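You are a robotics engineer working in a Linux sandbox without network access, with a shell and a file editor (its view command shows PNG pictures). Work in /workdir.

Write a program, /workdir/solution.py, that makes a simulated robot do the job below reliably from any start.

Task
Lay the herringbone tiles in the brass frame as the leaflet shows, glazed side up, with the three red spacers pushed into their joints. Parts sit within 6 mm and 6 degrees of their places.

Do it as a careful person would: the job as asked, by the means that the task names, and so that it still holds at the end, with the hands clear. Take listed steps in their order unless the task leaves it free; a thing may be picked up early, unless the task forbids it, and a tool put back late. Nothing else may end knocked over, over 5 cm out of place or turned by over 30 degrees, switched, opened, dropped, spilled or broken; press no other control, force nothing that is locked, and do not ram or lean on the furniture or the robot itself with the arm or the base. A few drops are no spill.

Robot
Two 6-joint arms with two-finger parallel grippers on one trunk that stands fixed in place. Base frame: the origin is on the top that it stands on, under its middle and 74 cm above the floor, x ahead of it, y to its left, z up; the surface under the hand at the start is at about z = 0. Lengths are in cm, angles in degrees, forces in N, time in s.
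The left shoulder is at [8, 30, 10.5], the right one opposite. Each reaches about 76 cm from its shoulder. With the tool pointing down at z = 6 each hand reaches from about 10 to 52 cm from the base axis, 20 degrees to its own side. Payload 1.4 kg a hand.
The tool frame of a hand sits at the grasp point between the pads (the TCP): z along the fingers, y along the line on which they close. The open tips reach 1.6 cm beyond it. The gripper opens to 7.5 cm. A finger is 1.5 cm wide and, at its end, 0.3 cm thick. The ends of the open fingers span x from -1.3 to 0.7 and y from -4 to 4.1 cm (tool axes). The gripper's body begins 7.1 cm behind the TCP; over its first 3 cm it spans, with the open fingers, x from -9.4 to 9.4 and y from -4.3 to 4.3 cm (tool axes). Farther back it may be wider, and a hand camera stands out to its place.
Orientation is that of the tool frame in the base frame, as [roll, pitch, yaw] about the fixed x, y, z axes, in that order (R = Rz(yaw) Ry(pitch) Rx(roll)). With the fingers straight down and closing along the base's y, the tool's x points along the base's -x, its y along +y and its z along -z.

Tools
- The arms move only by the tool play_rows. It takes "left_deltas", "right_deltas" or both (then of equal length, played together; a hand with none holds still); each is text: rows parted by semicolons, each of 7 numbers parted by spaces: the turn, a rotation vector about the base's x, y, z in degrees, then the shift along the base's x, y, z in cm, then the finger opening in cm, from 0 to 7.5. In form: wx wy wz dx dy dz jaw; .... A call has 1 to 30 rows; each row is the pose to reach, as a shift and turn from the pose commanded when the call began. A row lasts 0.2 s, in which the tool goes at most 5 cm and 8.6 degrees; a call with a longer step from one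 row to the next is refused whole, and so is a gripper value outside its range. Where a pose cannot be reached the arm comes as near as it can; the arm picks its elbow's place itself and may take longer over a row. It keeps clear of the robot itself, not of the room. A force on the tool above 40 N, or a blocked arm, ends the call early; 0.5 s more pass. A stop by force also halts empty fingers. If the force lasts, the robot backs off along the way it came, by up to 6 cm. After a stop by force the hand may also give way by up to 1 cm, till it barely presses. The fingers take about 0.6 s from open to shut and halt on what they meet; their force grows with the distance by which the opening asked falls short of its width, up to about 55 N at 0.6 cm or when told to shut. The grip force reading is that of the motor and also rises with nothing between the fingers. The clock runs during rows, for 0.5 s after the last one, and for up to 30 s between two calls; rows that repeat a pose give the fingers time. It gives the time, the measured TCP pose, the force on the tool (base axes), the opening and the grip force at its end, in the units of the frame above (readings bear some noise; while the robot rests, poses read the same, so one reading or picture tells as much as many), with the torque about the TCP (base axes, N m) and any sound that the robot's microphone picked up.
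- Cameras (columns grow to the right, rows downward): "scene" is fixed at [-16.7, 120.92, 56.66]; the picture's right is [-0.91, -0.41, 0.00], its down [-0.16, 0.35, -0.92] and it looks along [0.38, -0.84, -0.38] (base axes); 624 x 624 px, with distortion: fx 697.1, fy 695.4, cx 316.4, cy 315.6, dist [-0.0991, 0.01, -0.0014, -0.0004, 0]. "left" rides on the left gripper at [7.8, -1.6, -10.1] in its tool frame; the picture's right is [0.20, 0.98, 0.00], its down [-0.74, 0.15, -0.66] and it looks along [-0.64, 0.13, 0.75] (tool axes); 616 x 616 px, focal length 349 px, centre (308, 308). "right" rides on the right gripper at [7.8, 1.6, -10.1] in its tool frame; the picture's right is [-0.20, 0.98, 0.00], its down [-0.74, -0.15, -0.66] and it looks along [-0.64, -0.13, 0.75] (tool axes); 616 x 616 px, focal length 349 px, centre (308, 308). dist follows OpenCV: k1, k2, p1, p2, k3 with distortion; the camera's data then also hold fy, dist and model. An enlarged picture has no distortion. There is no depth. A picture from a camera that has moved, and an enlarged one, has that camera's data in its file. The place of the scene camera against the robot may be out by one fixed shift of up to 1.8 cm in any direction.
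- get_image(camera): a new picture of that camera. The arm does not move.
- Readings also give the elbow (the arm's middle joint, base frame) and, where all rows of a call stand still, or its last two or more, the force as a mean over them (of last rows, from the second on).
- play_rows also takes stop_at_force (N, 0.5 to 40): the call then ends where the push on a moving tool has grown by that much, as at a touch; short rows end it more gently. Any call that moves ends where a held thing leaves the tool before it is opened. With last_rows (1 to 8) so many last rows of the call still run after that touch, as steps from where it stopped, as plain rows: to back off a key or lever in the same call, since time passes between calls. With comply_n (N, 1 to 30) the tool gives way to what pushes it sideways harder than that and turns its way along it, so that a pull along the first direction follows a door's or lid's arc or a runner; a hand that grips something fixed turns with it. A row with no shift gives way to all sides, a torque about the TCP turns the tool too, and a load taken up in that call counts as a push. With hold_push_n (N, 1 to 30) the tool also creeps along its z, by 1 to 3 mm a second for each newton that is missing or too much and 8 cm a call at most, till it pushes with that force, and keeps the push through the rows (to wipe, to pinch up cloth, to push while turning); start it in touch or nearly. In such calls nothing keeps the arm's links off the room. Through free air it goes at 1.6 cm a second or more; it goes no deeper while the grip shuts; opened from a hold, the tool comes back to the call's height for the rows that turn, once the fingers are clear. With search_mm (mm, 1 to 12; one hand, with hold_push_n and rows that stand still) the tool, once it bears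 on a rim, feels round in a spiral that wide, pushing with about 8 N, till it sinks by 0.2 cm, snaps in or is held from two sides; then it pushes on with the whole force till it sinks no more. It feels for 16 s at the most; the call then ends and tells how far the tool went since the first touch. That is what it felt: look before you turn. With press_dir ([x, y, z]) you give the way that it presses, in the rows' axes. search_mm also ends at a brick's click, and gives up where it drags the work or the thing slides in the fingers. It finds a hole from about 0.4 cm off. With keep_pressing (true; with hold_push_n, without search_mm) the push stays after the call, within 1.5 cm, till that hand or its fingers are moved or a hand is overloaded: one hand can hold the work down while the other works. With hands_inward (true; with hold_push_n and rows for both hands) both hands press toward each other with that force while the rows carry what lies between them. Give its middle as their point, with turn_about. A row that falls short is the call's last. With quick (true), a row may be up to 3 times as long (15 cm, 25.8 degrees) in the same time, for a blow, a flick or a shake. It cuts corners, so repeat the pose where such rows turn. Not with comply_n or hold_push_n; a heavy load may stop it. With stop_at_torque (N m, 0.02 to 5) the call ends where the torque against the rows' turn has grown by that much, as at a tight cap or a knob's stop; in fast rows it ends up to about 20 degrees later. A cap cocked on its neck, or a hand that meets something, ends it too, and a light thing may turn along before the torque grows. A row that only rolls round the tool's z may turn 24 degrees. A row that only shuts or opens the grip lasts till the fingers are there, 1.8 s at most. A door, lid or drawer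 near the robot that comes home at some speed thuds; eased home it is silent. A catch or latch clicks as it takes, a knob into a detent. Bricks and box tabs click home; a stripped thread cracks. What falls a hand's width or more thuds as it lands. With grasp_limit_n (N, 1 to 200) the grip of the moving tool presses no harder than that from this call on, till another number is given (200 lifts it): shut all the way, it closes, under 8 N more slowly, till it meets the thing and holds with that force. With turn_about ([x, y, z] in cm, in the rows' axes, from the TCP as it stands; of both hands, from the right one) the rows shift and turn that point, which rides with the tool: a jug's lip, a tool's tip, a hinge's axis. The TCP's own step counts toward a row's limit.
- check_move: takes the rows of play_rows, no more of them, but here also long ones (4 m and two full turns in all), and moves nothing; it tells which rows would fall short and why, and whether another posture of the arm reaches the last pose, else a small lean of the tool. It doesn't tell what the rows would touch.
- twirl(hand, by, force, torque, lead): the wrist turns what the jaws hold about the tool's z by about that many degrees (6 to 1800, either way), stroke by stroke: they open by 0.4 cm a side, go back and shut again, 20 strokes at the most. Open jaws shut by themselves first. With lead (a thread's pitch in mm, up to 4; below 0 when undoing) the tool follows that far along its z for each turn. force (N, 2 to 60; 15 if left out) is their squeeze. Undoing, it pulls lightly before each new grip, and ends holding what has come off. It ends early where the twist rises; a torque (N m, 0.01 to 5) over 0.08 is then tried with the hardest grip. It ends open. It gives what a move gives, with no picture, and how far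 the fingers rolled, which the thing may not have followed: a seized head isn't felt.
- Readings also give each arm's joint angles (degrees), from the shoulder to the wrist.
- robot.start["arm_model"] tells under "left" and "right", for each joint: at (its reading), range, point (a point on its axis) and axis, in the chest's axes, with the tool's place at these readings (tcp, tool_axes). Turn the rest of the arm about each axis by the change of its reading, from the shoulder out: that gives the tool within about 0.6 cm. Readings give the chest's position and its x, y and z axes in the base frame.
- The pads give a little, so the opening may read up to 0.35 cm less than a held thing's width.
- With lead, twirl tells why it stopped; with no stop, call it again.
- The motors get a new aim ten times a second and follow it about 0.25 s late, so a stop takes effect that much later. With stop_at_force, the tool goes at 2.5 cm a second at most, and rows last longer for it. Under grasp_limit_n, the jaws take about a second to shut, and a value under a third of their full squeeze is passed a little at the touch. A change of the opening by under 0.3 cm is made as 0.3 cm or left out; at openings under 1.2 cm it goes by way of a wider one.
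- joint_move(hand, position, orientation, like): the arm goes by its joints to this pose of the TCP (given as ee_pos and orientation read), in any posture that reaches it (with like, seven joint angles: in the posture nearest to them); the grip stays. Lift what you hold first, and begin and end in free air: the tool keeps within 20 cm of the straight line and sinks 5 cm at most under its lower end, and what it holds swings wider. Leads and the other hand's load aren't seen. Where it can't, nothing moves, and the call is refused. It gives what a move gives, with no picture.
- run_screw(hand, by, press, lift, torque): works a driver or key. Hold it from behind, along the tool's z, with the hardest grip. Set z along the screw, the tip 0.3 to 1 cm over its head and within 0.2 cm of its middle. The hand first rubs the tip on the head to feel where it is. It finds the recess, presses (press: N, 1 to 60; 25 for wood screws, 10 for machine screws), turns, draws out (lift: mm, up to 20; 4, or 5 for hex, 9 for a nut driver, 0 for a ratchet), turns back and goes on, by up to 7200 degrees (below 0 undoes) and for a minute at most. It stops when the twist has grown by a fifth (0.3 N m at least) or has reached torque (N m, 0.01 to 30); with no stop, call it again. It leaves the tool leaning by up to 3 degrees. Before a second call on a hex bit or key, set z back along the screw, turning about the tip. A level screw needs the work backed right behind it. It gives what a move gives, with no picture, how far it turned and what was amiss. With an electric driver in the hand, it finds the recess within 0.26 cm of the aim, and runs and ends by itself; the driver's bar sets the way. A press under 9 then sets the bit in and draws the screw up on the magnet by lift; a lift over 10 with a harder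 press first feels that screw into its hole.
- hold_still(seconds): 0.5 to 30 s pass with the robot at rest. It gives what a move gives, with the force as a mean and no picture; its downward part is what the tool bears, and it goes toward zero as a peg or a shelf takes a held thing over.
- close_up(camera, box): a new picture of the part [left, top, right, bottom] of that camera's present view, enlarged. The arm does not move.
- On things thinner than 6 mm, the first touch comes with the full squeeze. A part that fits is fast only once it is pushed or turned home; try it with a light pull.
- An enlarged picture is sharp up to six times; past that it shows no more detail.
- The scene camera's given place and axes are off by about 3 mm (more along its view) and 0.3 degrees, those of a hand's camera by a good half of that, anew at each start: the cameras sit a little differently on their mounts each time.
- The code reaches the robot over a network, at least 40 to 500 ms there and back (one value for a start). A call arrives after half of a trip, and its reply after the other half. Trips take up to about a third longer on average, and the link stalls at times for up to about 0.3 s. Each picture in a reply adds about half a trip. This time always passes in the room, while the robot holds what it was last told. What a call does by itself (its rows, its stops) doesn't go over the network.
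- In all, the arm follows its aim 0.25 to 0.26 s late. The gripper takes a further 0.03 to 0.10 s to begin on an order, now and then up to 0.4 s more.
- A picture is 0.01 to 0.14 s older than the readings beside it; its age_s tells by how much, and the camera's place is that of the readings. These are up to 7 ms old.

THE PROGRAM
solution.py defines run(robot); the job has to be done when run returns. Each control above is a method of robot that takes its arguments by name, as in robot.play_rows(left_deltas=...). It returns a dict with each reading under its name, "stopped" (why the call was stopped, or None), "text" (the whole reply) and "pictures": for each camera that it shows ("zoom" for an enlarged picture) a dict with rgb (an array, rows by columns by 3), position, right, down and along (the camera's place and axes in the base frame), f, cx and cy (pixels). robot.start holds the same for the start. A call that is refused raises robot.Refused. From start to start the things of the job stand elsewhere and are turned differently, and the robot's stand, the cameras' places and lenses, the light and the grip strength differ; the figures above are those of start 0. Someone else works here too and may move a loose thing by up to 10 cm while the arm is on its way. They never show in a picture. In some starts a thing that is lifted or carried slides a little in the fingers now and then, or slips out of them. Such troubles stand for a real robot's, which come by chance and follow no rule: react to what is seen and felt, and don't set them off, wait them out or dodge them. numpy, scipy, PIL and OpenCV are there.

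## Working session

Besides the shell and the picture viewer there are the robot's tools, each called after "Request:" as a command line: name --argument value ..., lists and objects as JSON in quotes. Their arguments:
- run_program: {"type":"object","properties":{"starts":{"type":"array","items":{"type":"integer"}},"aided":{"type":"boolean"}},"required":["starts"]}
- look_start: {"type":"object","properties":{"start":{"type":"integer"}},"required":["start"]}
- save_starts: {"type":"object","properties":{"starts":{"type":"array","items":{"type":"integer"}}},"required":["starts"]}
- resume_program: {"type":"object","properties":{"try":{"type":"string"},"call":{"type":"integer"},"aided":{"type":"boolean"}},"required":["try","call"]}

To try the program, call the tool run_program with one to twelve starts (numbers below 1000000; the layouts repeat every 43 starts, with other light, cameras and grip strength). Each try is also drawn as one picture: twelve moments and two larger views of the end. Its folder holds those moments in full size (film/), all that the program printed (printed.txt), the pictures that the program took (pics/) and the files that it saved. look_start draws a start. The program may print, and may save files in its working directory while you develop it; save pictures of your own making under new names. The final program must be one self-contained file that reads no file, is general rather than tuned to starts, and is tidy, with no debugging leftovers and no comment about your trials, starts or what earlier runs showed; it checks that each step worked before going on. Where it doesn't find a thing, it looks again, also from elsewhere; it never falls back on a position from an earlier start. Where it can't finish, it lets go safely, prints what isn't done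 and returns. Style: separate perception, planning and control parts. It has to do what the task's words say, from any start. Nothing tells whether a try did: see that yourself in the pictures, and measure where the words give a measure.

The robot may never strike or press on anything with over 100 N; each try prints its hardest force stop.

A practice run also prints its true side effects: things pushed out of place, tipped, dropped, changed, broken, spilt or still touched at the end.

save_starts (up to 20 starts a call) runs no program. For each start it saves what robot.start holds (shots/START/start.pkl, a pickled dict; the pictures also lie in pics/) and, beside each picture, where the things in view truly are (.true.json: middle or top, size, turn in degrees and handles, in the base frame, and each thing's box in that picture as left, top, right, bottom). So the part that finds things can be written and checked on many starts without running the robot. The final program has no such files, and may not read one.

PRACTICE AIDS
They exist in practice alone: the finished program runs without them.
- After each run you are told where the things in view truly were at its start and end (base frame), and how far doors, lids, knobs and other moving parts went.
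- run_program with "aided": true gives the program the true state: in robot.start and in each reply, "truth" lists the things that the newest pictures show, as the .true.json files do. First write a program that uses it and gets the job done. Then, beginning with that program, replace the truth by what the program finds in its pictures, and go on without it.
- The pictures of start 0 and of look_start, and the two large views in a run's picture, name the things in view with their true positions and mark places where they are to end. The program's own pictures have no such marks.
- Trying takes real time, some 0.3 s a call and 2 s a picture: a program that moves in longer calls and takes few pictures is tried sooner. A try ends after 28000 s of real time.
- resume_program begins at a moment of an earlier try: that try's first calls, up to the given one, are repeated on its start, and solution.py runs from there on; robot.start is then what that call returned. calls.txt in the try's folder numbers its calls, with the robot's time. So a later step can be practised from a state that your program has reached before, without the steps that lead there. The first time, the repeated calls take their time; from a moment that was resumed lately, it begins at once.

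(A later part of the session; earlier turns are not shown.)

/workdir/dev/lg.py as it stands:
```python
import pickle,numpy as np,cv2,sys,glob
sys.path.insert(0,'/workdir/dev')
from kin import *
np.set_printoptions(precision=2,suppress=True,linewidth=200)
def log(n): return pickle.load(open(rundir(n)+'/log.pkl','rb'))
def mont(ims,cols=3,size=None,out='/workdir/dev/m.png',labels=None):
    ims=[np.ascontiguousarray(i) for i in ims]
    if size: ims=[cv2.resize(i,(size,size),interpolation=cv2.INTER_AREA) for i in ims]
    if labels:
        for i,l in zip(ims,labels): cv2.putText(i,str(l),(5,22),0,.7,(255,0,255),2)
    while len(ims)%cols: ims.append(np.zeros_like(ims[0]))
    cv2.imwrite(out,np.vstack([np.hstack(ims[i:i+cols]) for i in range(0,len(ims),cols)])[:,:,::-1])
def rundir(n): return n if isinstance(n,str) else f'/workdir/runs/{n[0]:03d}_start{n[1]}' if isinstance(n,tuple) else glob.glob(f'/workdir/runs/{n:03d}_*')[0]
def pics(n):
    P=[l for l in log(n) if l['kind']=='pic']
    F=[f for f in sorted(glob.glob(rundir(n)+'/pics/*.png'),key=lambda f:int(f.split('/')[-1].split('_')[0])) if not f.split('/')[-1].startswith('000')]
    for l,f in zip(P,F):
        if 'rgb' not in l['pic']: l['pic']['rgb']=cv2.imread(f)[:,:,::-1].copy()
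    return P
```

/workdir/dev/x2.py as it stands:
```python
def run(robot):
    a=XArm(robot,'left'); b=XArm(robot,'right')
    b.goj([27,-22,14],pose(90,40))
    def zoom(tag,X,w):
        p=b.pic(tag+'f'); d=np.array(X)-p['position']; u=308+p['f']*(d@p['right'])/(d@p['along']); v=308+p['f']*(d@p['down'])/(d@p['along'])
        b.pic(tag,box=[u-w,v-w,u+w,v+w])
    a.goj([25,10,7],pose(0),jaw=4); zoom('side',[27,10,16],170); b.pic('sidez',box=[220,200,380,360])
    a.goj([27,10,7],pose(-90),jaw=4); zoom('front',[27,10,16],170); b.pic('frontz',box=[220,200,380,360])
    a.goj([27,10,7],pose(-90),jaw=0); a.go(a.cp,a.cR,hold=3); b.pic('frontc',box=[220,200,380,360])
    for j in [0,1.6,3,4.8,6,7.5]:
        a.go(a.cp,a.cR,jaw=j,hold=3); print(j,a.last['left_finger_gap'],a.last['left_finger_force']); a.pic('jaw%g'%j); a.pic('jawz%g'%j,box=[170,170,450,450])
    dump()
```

View /workdir/dev/m.png

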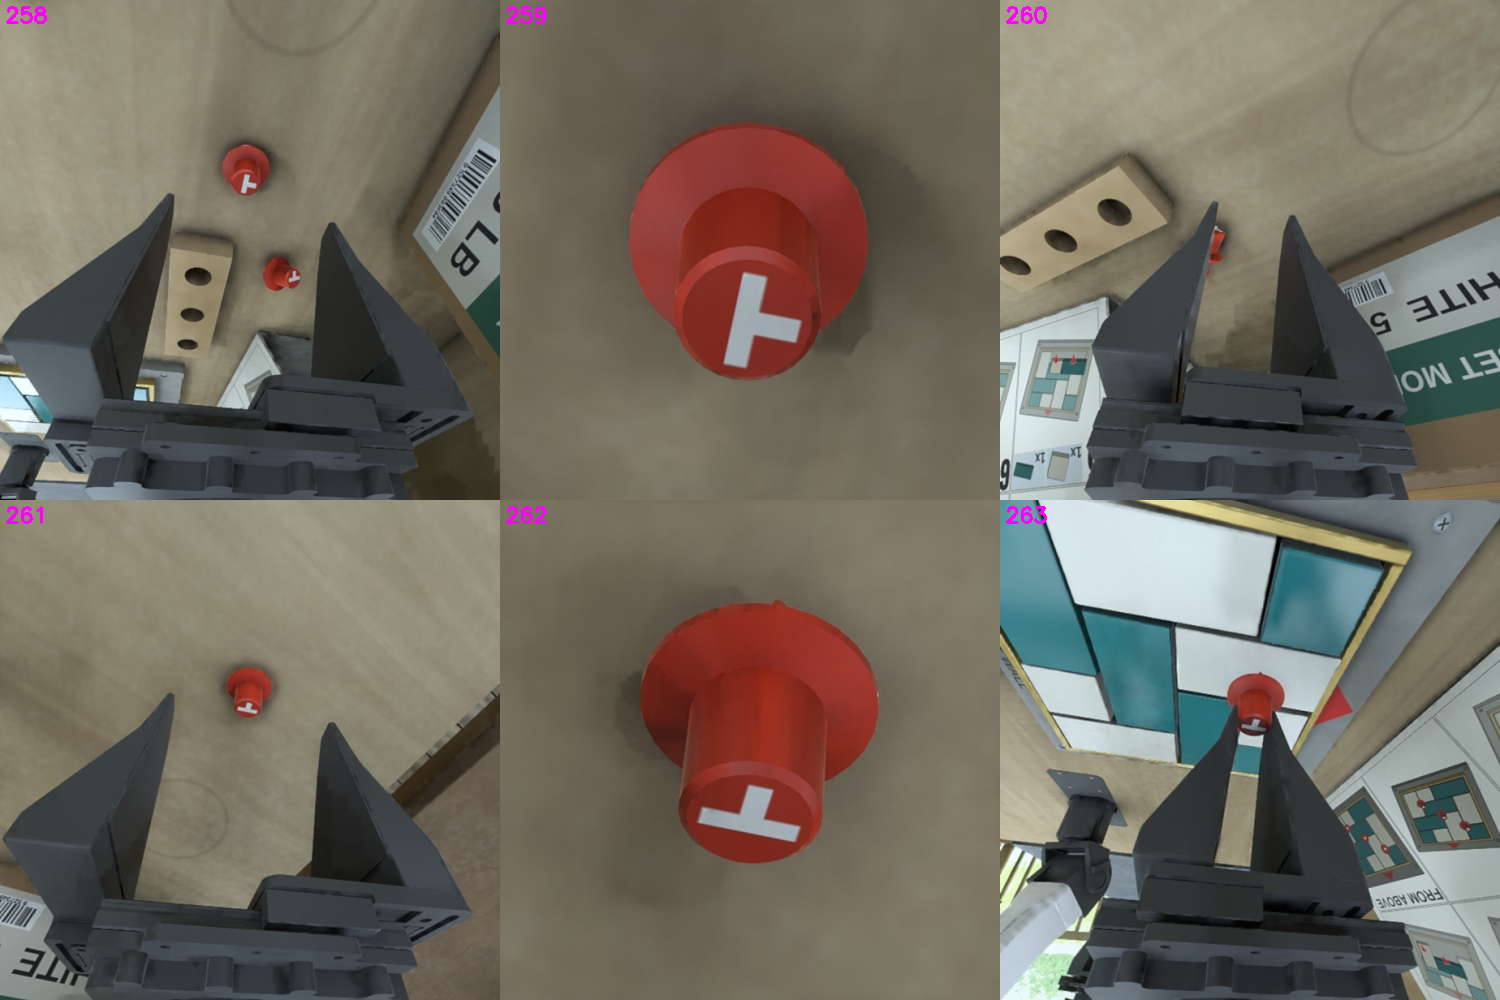

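```bash
cd /workdir/dev; OMP_NUM_THREADS=1 python - <<'E'
from lg import *
st,L=log('/workdir/runs/034_start1305')
for k in range(900,909):
    n,kw,r=L[k]
    print(k,n,{a:b for a,b in kw.items() if 'deltas' not in a},r.get('left_finger_gap'),r.get('left_finger_force'),r.get('left_wrist_force'),r.get('text','')[-200:].replace('\n',' | ') if k in(903,906) else '')
    if 'truth' in r:
        for t in r['truth']:
            if 'spacer' in str(t.get('name','')): print('    ',{a:b for a,b in t.items() if a!='box'})
E
awk -F'[][ ]' '$2>=960' ../runs/034_start1305/notes.txt | grep -E 'STEP|SETBACK|plan|NUDGE|UPRIGHT|lying' | cut -c1-200 | head -80
```

```text
900 play_rows {} 3.37 0.0 [-0.7, -0.1, 0.1] 
     {'name': 'red tile spacer', 'centre': [40.4, 31.6, 1.4], 'size': [2.8, 2.8, 2.8], 'yaw': -5.0, 'tilt': 47, 'foot_top_z': [-1.0, 3.8]}
     {'name': 'red tile spacer', 'centre': [35.4, 39.5, 1.4], 'size': [2.8, 2.8, 2.8], 'yaw': -89.0, 'tilt': 16, 'foot_top_z': [-0.4, 3.1]}
     {'name': 'red tile spacer', 'centre': [24.7, 47.3, 1.2], 'size': [2.8, 2.8, 2.8], 'yaw': 114.0, 'tilt': 30, 'foot_top_z': [-0.7, 3.1]}
901 play_rows {} 3.37 0.1 [0.1, 0.1, -0.5] 
     {'name': 'red tile spacer', 'centre': [40.4, 31.6, 1.4], 'size': [2.8, 2.8, 2.8], 'yaw': -5.0, 'tilt': 47, 'foot_top_z': [-1.0, 3.8]}
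     {'name': 'red tile spacer', 'centre': [35.4, 39.5, 1.4], 'size': [2.8, 2.8, 2.8], 'yaw': -89.0, 'tilt': 16, 'foot_top_z': [-0.4, 3.1]}
     {'name': 'red tile spacer', 'centre': [24.7, 47.3, 1.2], 'size': [2.8, 2.8, 2.8], 'yaw': 114.0, 'tilt': 30, 'foot_top_z': [-0.7, 3.1]}
902 play_rows {} 3.37 0.0 [-0.3, 0.0, -0.9] 
     {'name': 'red tile spacer', 'centre': [40.4, 31.6, 1.4], 'size': [2.8, 2.8, 2.8], 'yaw': -5.0, 'tilt': 47, 'foot_top_z': [-1.0, 3.8]}
     {'name': 'red tile spacer', 'centre': [35.5, 39.5, 1.4], 'size': [2.8, 2.8, 2.8], 'yaw': -89.0, 'tilt': 14, 'foot_top_z': [-0.3, 3.1]}
     {'name': 'red tile spacer', 'centre': [24.7, 47.3, 1.2], 'size': [2.8, 2.8, 2.8], 'yaw': 114.0, 'tilt': 30, 'foot_top_z': [-0.7, 3.1]}
903 play_rows {'grasp_limit_n': 200} 1.84 0.1 [0.5, 0.0, 0.3] 
     {'name': 'red tile spacer', 'centre': [40.4, 31.6, 1.4], 'size': [2.8, 2.8, 2.8], 'yaw': -5.0, 'tilt': 47, 'foot_top_z': [-1.0, 3.8]}
     {'name': 'red tile spacer', 'centre': [36.5, 39.9, 1.4], 'size': [2.8, 2.8, 2.8], 'yaw': -101.0, 'tilt': 13, 'foot_top_z': [-0.3, 3.1]}
     {'name': 'red tile spacer', 'centre': [24.7, 47.3, 1.2], 'size': [2.8, 2.8, 2.8], 'yaw': 114.0, 'tilt': 30, 'foot_top_z': [-0.7, 3.1]}
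904 play_rows {} 1.42 55.9 [-0.5, -0.2, -0.6] 
     {'name': 'red tile spacer', 'centre': [40.4, 31.6, 1.4], 'size': [2.8, 2.8, 2.8], 'yaw': -5.0, 'tilt': 47, 'foot_top_z': [-1.0, 3.8]}
     {'name': 'red tile spacer', 'centre': [36.2, 40.0, 5.7], 'size': [2.8, 2.8, 2.8], 'yaw': -109.0, 'tilt': 0, 'foot_top_z': [4.3, 7.1]}
     {'name': 'red tile spacer', 'centre': [24.7, 47.3, 1.2], 'size': [2.8, 2.8, 2.8], 'yaw': 114.0, 'tilt': 30, 'foot_top_z': [-0.7, 3.1]}
905 play_rows {} 1.42 54.7 [-2.4, -0.1, -0.5] 
     {'name': 'red tile spacer', 'centre': [40.4, 31.6, 1.4], 'size': [2.8, 2.8, 2.8], 'yaw': -5.0, 'tilt': 47, 'foot_top_z': [-1.0, 3.8]}
     {'name': 'red tile spacer', 'centre': [35.7, 39.6, 5.4], 'size': [2.8, 2.8, 2.8], 'yaw': -59.0, 'tilt': 2, 'foot_top_z': [3.9, 6.8]}
     {'name': 'red tile spacer', 'centre': [24.7, 47.3, 1.2], 'size': [2.8, 2.8, 2.8], 'yaw': 114.0, 'tilt': 30, 'foot_top_z': [-0.7, 3.1]}
906 play_rows {} 3.42 0.1 [-1.6, -1.1, -0.3] 
     {'name': 'red tile spacer', 'centre': [40.4, 31.6, 1.4], 'size': [2.8, 2.8, 2.8], 'yaw': -5.0, 'tilt': 47, 'foot_top_z': [-1.0, 3.8]}
     {'name': 'red tile spacer', 'centre': [39.4, 33.6, 1.2], 'size': [2.8, 2.8, 2.8], 'yaw': 177.0, 'tilt': 110, 'foot_top_z': [-1.0, 3.5]}
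     {'name': 'red tile spacer', 'centre': [24.7, 47.3, 1.2], 'size': [2.8, 2.8, 2.8], 'yaw': 114.0, 'tilt': 30, 'foot_top_z': [-0.7, 3.1]}
907 get_image {'camera': 'left'} None None None 
     {'name': 'red tile spacer', 'centre': [40.4, 31.6, 1.4], 'size': [2.8, 2.8, 2.8], 'yaw': -6.0, 'tilt': 47, 'foot_top_z': [-1.0, 3.8]}
     {'name': 'red tile spacer', 'centre': [39.5, 33.8, 1.2], 'size': [2.8, 2.8, 2.8], 'yaw': 167.0, 'tilt': 108, 'foot_top_z': [-0.9, 3.3]}
     {'name': 'red tile spacer', 'centre': [24.7, 47.3, 1.2], 'size': [2.8, 2.8, 2.8], 'yaw': 114.0, 'tilt': 30, 'foot_top_z': [-0.7, 3.1]}
908 play_rows {} 2.02 0.0 [-1.5, -0.9, 0.0] 
     {'name': 'red tile spacer', 'centre': [40.4, 31.6, 1.4], 'size': [2.8, 2.8, 2.8], 'yaw': -6.0, 'tilt': 47, 'foot_top_z': [-1.0, 3.8]}
     {'name': 'red tile spacer', 'centre': [40.7, 35.3, 1.2], 'size': [2.8, 2.8, 2.8], 'yaw': 69.0, 'tilt': 108, 'foot_top_z': [-0.8, 3.2]}
     {'name': 'red tile spacer', 'centre': [24.7, 47.3, 1.2], 'size': [2.8, 2.8, 2.8], 'yaw': 114.0, 'tilt': 30, 'foot_top_z': [-0.7, 3.1]}
[988 p280] STEP 40
[993 p282] STEP 41
[1007 p287] plan spacer [38.3 32.1  0.9] 48 left 68 2.6 3.24 False [30.  42.   1.1] 9.9
[1025 p291] STEP 42
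[1030 p293] plan spacer [29.95 41.51  0.97] 48 left 15 3.4 1.91 True [19.22  0.34  2.34] 1.9
[1035 p295] plan spacer [29.99 41.5   0.95] 47 left 15 3.4 0.96 True [19.22  0.34  2.34] 1.0
[1071 p303] STEP 43
[1076 p305] STEP 44
[1081 p307] plan spacer [39.54 36.9   1.29] 110 left 0.0 4.6 17.0 False [30.   46.    1.45] 37.8
[1086 p309] plan spacer [39.67 36.82  1.34] 111 left 0.0 4.6 16.05 False [30.   46.    1.48] 36.8
[1104 p313] STEP 45
[1109 p315] plan spacer [30.42 46.07  1.44] 108 left 78 3.4 2.77 False [38.   40.    1.16] 24.3
[1117 p315] SETBACK the fingers met something on their way down to the spacer
[1119 p315] STEP 46
[1124 p317] STEP 47
[1129 p319] plan spacer [30.36 46.15  1.36] 110 left 78 3.4 6.61 False [38.   40.    1.16] 28.2
[1135 p321] plan spacer [30.41 46.11  1.42] 108 left 78 3.4 5.75 False [38.   40.    1.16] 27.3
[1142 p321] SETBACK the fingers met something on their way down to the spacer
[1144 p321] STEP 48
[1149 p323] STEP 49
[1154 p325] plan spacer [30.38 46.17  1.34] 110 left -80 3.4 4.39 False [30.   46.    1.44] 31.3
[1175 p329] STEP 50
[1181 p331] plan spacer [29.37 45.94  1.53] 109 left 78 3.4 2.77 False [38.   40.    1.17] 24.6
[1202 p335] STEP 51
[1207 p337] plan spacer [40.12 38.58  1.27] 108 left 104 3.4 3.87 False [22.   48.    1.45] 31.0
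[1228 p341] STEP 52
[1233 p343] plan spacer [22.03 48.16  1.45] 108 left 78 3.4 2.73 False [30.   46.    1.08] 24.3
[1253 p347] STEP 53
[1258 p349] plan spacer [29.99 45.84  1.05] 46 left 30 3.4 1.85 False [30.   46.    0.85] 6.2
[1274 p353] STEP 54
[1279 p355] plan spacer [29.41 45.79  0.81] 32 left 0 3.4 0.44 True [14.1  -4.97  2.35] 0.4
[1329 p367] STEP 55
[1339 p374] STEP 56
```

```bash
cd /workdir; cat src/p9_hands.py
```

```text
# ======================================================================================
# Control: taking, setting down and pushing things
# ======================================================================================

class Hands:
    """The handling steps; each checks its outcome and raises a Setback if it has failed."""
    # In a slide the command lies this far under the fingertips, and moves this far between looks.
    SLIDE_PRESS, SLIDE_STEP = 0.85, 2.0
    FULL_GRIP, TOWING_GRIP, LIGHT_GRIP = 200, 15, 8
    # A tile drops between fingers that are barely open, which keeps it from drifting sideways.
    GUIDING = TILE_WIDTH + 0.18
    # Where to feel for the joint, about the spot at which the pictures have it.
    PECKS = [(0, 0), (0.14, 0.14), (-0.14, -0.14), (0.14, -0.14), (-0.14, 0.14),
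             (0.28, 0), (-0.28, 0), (0, 0.28), (0, -0.28)]

    def __init__(self, rig):
        self.rig, self.world = rig, rig.world

    def inspect(self, arm, thing):
        """Measures a resting thing from where the arm is; tells whether it showed well enough."""
        view, seen = self.rig.look(arm)
        if isinstance(thing, Tile) or thing not in seen:
            return thing in seen
        enlarged = self.rig.enlarged(arm, view.camera, thing.middle, 2.9)
        return self.world.measure_spacer(thing, view_of(enlarged, view.tool))

    def withdraw(self, arm, height=HOVER):
        """Goes straight up, or as far as the joints allow."""
        room = self.rig.room(arm.side)
        rise = next((rise for rise in (height, height * 0.7) if room.margin(arm.tool.raised(rise)) > 1), height * 0.4)
        arm.glide(arm.tool.raised(rise))

    def pick(self, arm, thing, hold):
        """Takes a thing from the hover above it."""
        tile, rough = isinstance(thing, Tile), hold.opening == ROUGH_OPENING
        above = 1.3 if tile else 2.6 if rough else 1.9
        arm.glide(drawn_back(thing.pose @ hold.grasp, above + 0.1), hold.opening)
        if tile and hold.opening < TILE_OPENINGS[0]:
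            self.rig.look(arm)
        grasp = thing.pose @ hold.grasp
        arm.settle(drawn_back(grasp, above), 0.1, tries=2)
        arm.glide(grasp, pace=0.5)
        note("pick: first", arm.error(grasp), arm.force)  #DEV
        if arm.error(grasp)[0][2] > -0.8:
            arm.settle(grasp, 0.08)
        note("pick: down", arm.error(grasp), arm.force)  #DEV
        shift = arm.error(grasp)[0]
        if norm(shift[:2]) > 0.3 or shift[2] < -0.25:
            self.world.disturb(thing)
            raise Setback(f"the fingers met something on their way down to the {thing}")
        arm.set_jaw(0.0, grasp_limit_n=self.LIGHT_GRIP if rough else self.FULL_GRIP)
        note("pick: shut", arm.error(grasp), arm.gap)  #DEV
        if not (tile or rough) and arm.gap > 2 * Spacer.FLANGE - 0.45:
            # The fingers have caught the flange, so they try a little farther up the knob.
            arm.set_jaw(SPACER_OPENINGS[0])
            arm.settle(grasp.shifted(0.5 * np.maximum(thing.pose.R[:, 2], [-1, -1, 0])), 0.08)
            arm.set_jaw(0.0)
            note("pick: again", arm.error(grasp), arm.gap)  #DEV
        if not self.fits(arm.gap, thing, hold):
            arm.set_jaw(hold.opening)
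            self.world.disturb(thing)
            raise Setback(f"the fingers didn't close on the {thing}")
        self.world.take_off(thing)
        thing.pose = arm.tool.inverse @ thing.pose
        arm.held, arm.hold = thing, hold
        arm.glide(arm.tool.raised(0.8), pace=0.4)
        self.check_grip(arm)
        self.withdraw(arm, HOVER - 0.8)
        self.check_grip(arm)

    @staticmethod
    def fits(gap, thing, hold):
        """Whether the opening of the shut fingers is that of a good grip on a thing."""
        if hold.opening == ROUGH_OPENING:
            return 0.9 < gap < 3.4
        width = TILE_WIDTH if isinstance(thing, Tile) else 2 * Spacer.KNOB
        return width - 0.42 < gap < width + 0.15

    def check_grip(self, arm):
        if not self.fits(arm.gap, arm.held, arm.hold):
            raise Setback(f"the {arm.held} has slipped in the fingers")

    def look_holding(self, arm):
        """Measures the held thing and the surroundings; tells whether the thing showed."""
        self.check_grip(arm)
        picture, thing = self.rig.picture(arm), arm.held
        if isinstance(thing, Tile):
            measured = measure_held_tile(picture, thing)
        else:
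            measured = measure_held_spacer(self.rig.enlarged(arm, picture.camera(Pose()), thing.middle, 2.6), thing)
        self.rig.look(arm, picture)
        note("held", measured, thing.pose.p, rotation_vector(thing.pose.R @ DOWN), "residual", arm.residual)  #DEV
        return measured

    def let_go(self, arm, *openings):
        arm.ease_off()
        thing = arm.held
        arm.held, thing.pose = None, arm.tool @ thing.pose
        self.world.put_on(thing)
        for opening in openings:
            arm.set_jaw(opening)
        arm.glide(arm.tool.raised(1.0), pace=0.5)
        self.withdraw(arm, HOVER - 1.0)

    def abandon(self, arm):
        """Opens the fingers after the held thing has got away from them."""
        self.world.lose(arm.held, arm.tool.p)
        arm.held = None
        arm.set_jaw(TILE_RELEASE)

    def carry(self, arm, target):
        self.rig.travel(arm, (target @ arm.held.pose.inverse).raised(HOVER))
        self.check_grip(arm)

    def set_aside(self, arm, target):
        """Sets the held thing down on the table."""
        thing, tile = arm.held, isinstance(arm.held, Tile)
        self.carry(arm, target)
        self.look_holding(arm)
        room = self.rig.room(arm.side)
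        if not tile:
            target = set_down(thing, target.p * [1, 1, 0], arm.tool.R @ thing.pose.R)
        tool = target @ thing.pose.inverse
        opening = TILE_OPENINGS[1] if tile else max(arm.hold.opening, SPACER_OPENINGS[0])
        spare = room.clearance(Pose.stack([tool]), opening)[0]
        if footprint_room(room, thing, target) < 0.6 or room.margin(tool) < 1 or spare < -0.6:
            raise Setback(f"there is no room for the {thing} at the chosen place")
        tool = tool.raised(max(-spare - 0.1, 0))
        arm.glide(tool.raised(0.8))
        arm.glide(tool, pace=0.4)
        self.check_grip(arm)
        self.let_go(arm, opening)

    def lower_and_leave(self, arm):
        """Sets the held thing down on whatever lies under it."""
        points = (arm.tool @ arm.held.pose).apply(arm.held.hull)
        arm.glide(arm.tool.raised(0.1 - (points[:, 2] - self.world.ground(points)).min()), pace=0.5)
        self.let_go(arm, arm.gap + 1.0)

    def slide(self, arm, tile, touch, goal, fine):
        """Slides a tile under the fingertips, from the hover above it; goal gives its aim.

        The soft arm winds up by about a centimetre before the tile follows, so a fine slide goes
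        by sight. A coarse one also goes on where the view is too flat to make the tile out.
        """
        def missing():
            return tile.aligned(goal()).step_to(goal()) * [1, 1, 0, 0, 0, 1]

        def followed():
            return tile in self.rig.look(arm)[1] or (not fine and tile in self.world.things)

        tolerance = 0.07 if fine else 0.8
        arm.glide((tile.pose @ touch).raised(0.9), SLIDE_OPENING)
        if not followed():
            raise Setback(f"the {tile} doesn't show under the fingers")
        arm.settle((tile.pose @ touch).raised(0.5), 0.15, tries=2)
        arm.glide(tile.pose @ touch, pace=0.5)
        press = self.SLIDE_PRESS * arm.softness
        for _ in range(3):
            if arm.lag[2] > 0.2 - press:
                arm.push(arm.give * max(-press - arm.lag[2], -0.7 * press))
        note("slide: down", arm.error(tile.pose @ touch), arm.lag[:3], arm.force)  #DEV
        slack, first_touch = np.r_[unit(missing()[:3]) * 0.4, 0, 0, 0], (tile.pose.inverse @ arm.tool).p
        for _ in range(12):
            step, grip = missing(), arm.tool.inverse @ tile.pose
            note("slide", step, arm.windup[:2], arm.lag[2], arm.force, tile.pose.p, grip.inverse.p - touch.p)  #DEV
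            arrived = norm(step[:2]) < tolerance and abs(step[5]) < 13 * tolerance
            if arrived or norm(arm.windup[:2]) > 1.4 + press or norm(grip.inverse.p - first_touch) > 1.3:
                break
            press = self.SLIDE_PRESS * arm.softness
            move = arm.tool.step_to(tile.pose.nudged(step * min(self.SLIDE_STEP / norm(step[:2]), 1)) @ grip.inverse)
            arm.push(move + slack + arm.give * np.clip(-press - arm.lag[2], -0.4, 0.3))
            slack = 0
            tile.pose = tile.pose.nudged(tile.pose.step_to(arm.tool @ grip) * [1, 1, 0, 0, 0, 1])
            self.world.disturb(tile)
            if not followed():
                break
        arm.push(-0.8 * arm.windup)
        arm.ease_off()
        self.withdraw(arm)
        self.world.disturb(tile)

    def drag(self, arm, tile, touch, opening, shift):
        """Rakes or tows a tile along the table, from the hover above it."""
        slack = RAKE_SLACK if opening == RAKE_OPENING else 0.0
        arm.glide((tile.pose @ touch).raised(1.6), opening)
        self.rig.look(arm)
        start = tile.pose @ touch
        arm.settle(start.raised(1.3), 0.15, tries=2)
        arm.glide(start, pace=0.5)
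        arm.settle(start, 0.15, tries=2)
        note("drag: down", arm.error(start), arm.lag[:3], arm.force)  #DEV
        self.world.disturb(tile)
        if arm.error(start)[0][2] < -0.4:
            raise Setback(f"the fingers don't get down beside the {tile}")
        if opening == TOW_OPENING:
            arm.set_jaw(0.0, grasp_limit_n=self.TOWING_GRIP)
            note("drag: shut", arm.gap)  #DEV
        try:
            for share in np.linspace(0, 1, int(norm(shift) / 3) + 2)[1:]:
                if arm.gap < 2 or norm(arm.lag[:3]) > 2.5:
                    break
                if norm(arm.lag[:3]) > 1.1 and arm.force[2] > 2:
                    # Fingertips that rub on the table hold the soft arm back.
                    start = start.raised(0.3)
                arm.glide(start.shifted(shift * share), pace=0.5)
                note("drag", arm.error(start.shifted(shift * share)), arm.lag[:3], arm.force, arm.gap)  #DEV
            arm.ease_off()
        finally:
            arm.set_jaw(opening)
        moved = unit(shift) * max((arm.tool.p - start.p) @ unit(shift) - slack, 0)
        tile.pose = tile.pose.shifted(moved)
        self.world.disturb(tile, doubt=(0.7, 20.0))
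        arm.glide(start.shifted(moved).raised(0.4))
        self.withdraw(arm)

    def lay(self, arm, target, goal):
        """Lowers the held tile into its place; goal gives that place as the map has it."""
        tile = arm.held
        self.carry(arm, target)

        def aim():
            """The tool's pose for letting go, and the height of the tile's face at that."""
            if not self.look_holding(arm):
                raise Setback(f"the {tile} doesn't show between the fingers")
            room = self.rig.room(arm.side)
            release = release_pose(room, tile, tile.pose.inverse, goal(), most_drop=1.6)
            if release is None or room.margin(release @ tile.pose.inverse) < 1:
                raise Setback(f"the {tile} can't be laid as it is held")
            return release @ tile.pose.inverse, release.p[2]

        def align(level, tolerance):
            """Brings the tile over its place at a level; tells whether it got down that far."""
            for _ in range(4):
                tool, release = aim()
                pose = tool.raised(max(level - release, 0))
                shift, turn = arm.error(pose)
                note("lay: align", round(level, 2), shift, turn, arm.lag[:3])  #DEV
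                if shift[2] < -0.3 and arm.lag[2] < -0.55:
                    return False
                if norm(shift[:2]) < tolerance and abs(turn[2]) < 8 * tolerance and abs(shift[2]) < 0.15:
                    break
                arm.settle(pose, tolerance / 2, tries=3)
            return True

        over, inside = LAID_TOP + TILE_THICK + 0.35, LAID_TOP + 0.25
        for _ in range(2):
            tool, release = aim()
            arm.glide(tool.raised(max(over - release, 0)))
            align(over, 0.09)
            arm.glide(arm.tool.raised(max(inside, release) - (arm.tool @ tile.pose).p[2]), pace=0.3)
            if align(inside, 0.08):
                break
            self.withdraw(arm, 2.5)
        else:
            raise Setback(f"the {tile} doesn't go down into its place")
        if release < inside:
            arm.glide(arm.tool.raised(release - inside), pace=0.3)
        self.let_go(arm, self.GUIDING, TILE_RELEASE)

    def insert(self, arm, target, goal):
        """Feels the held spacer's blades into their joint and pushes them home."""
        spacer, above = arm.held, Spacer.BLADE + 0.25
        self.carry(arm, target)

        def aim(offset=(0, 0)):
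            if not (self.look_holding(arm) and spacer.turn_known):
                raise Setback("the spacer doesn't show between the fingers")
            tool = goal() @ Pose([*offset, 0]) @ spacer.pose.inverse
            room = self.rig.room(arm.side)
            if room.margin(tool) < 1 or room.clearance(Pose.stack([tool]), SPACER_RELEASE)[0] < -0.2:
                raise Setback("the spacer can't be put in as it is held")
            return tool

        tool = aim()
        arm.glide(tool.raised(above + 0.8))
        for offset in self.PECKS:
            arm.glide(tool.raised(above), pace=0.5)
            for _ in range(4):
                tool = aim(offset)
                shift, turn = arm.error(tool.raised(above))
                note("insert: above", offset, shift, turn)  #DEV
                arm.settle(tool.raised(above), 0.04)
                if norm(shift[:2]) < 0.1 and norm(turn) < 1.5:
                    break
            for height in (0.6, 0.25, -0.3):
                arm.glide(tool.raised(height), pace=0.3)
                note("insert: down", height, arm.error(tool), arm.force, arm.lag[:3])  #DEV
            if arm.error(tool)[0][2] > -0.5:
                break
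            arm.ease_off()
        else:
            raise Setback("the spacer doesn't find its joint")
        self.press_home(arm, tool)
        if self.look_holding(arm) and (arm.tool @ spacer.pose).p[2] > LAID_TOP + 0.3:
            raise Setback("the spacer doesn't go all the way into its joint")
        self.let_go(arm, SPACER_RELEASE)

    @staticmethod
    def press_home(arm, tool):
        """Presses straight down firmly, and harder while the tool stays above a pose."""
        for _ in range(9):
            arm.push(arm.tool.step_to(tool) * [0.6, 0.6, 0, 0.3, 0.3, 0] - 0.5 * arm.give)
            note("insert: press", arm.error(tool), arm.force, arm.lag[:3])  #DEV
            seated = arm.error(tool)[0][2] > -0.12
            if -arm.lag[2] > (1.7 if seated else 4.0) or arm.force[2] > 26:
                break
        arm.ease_off()
```

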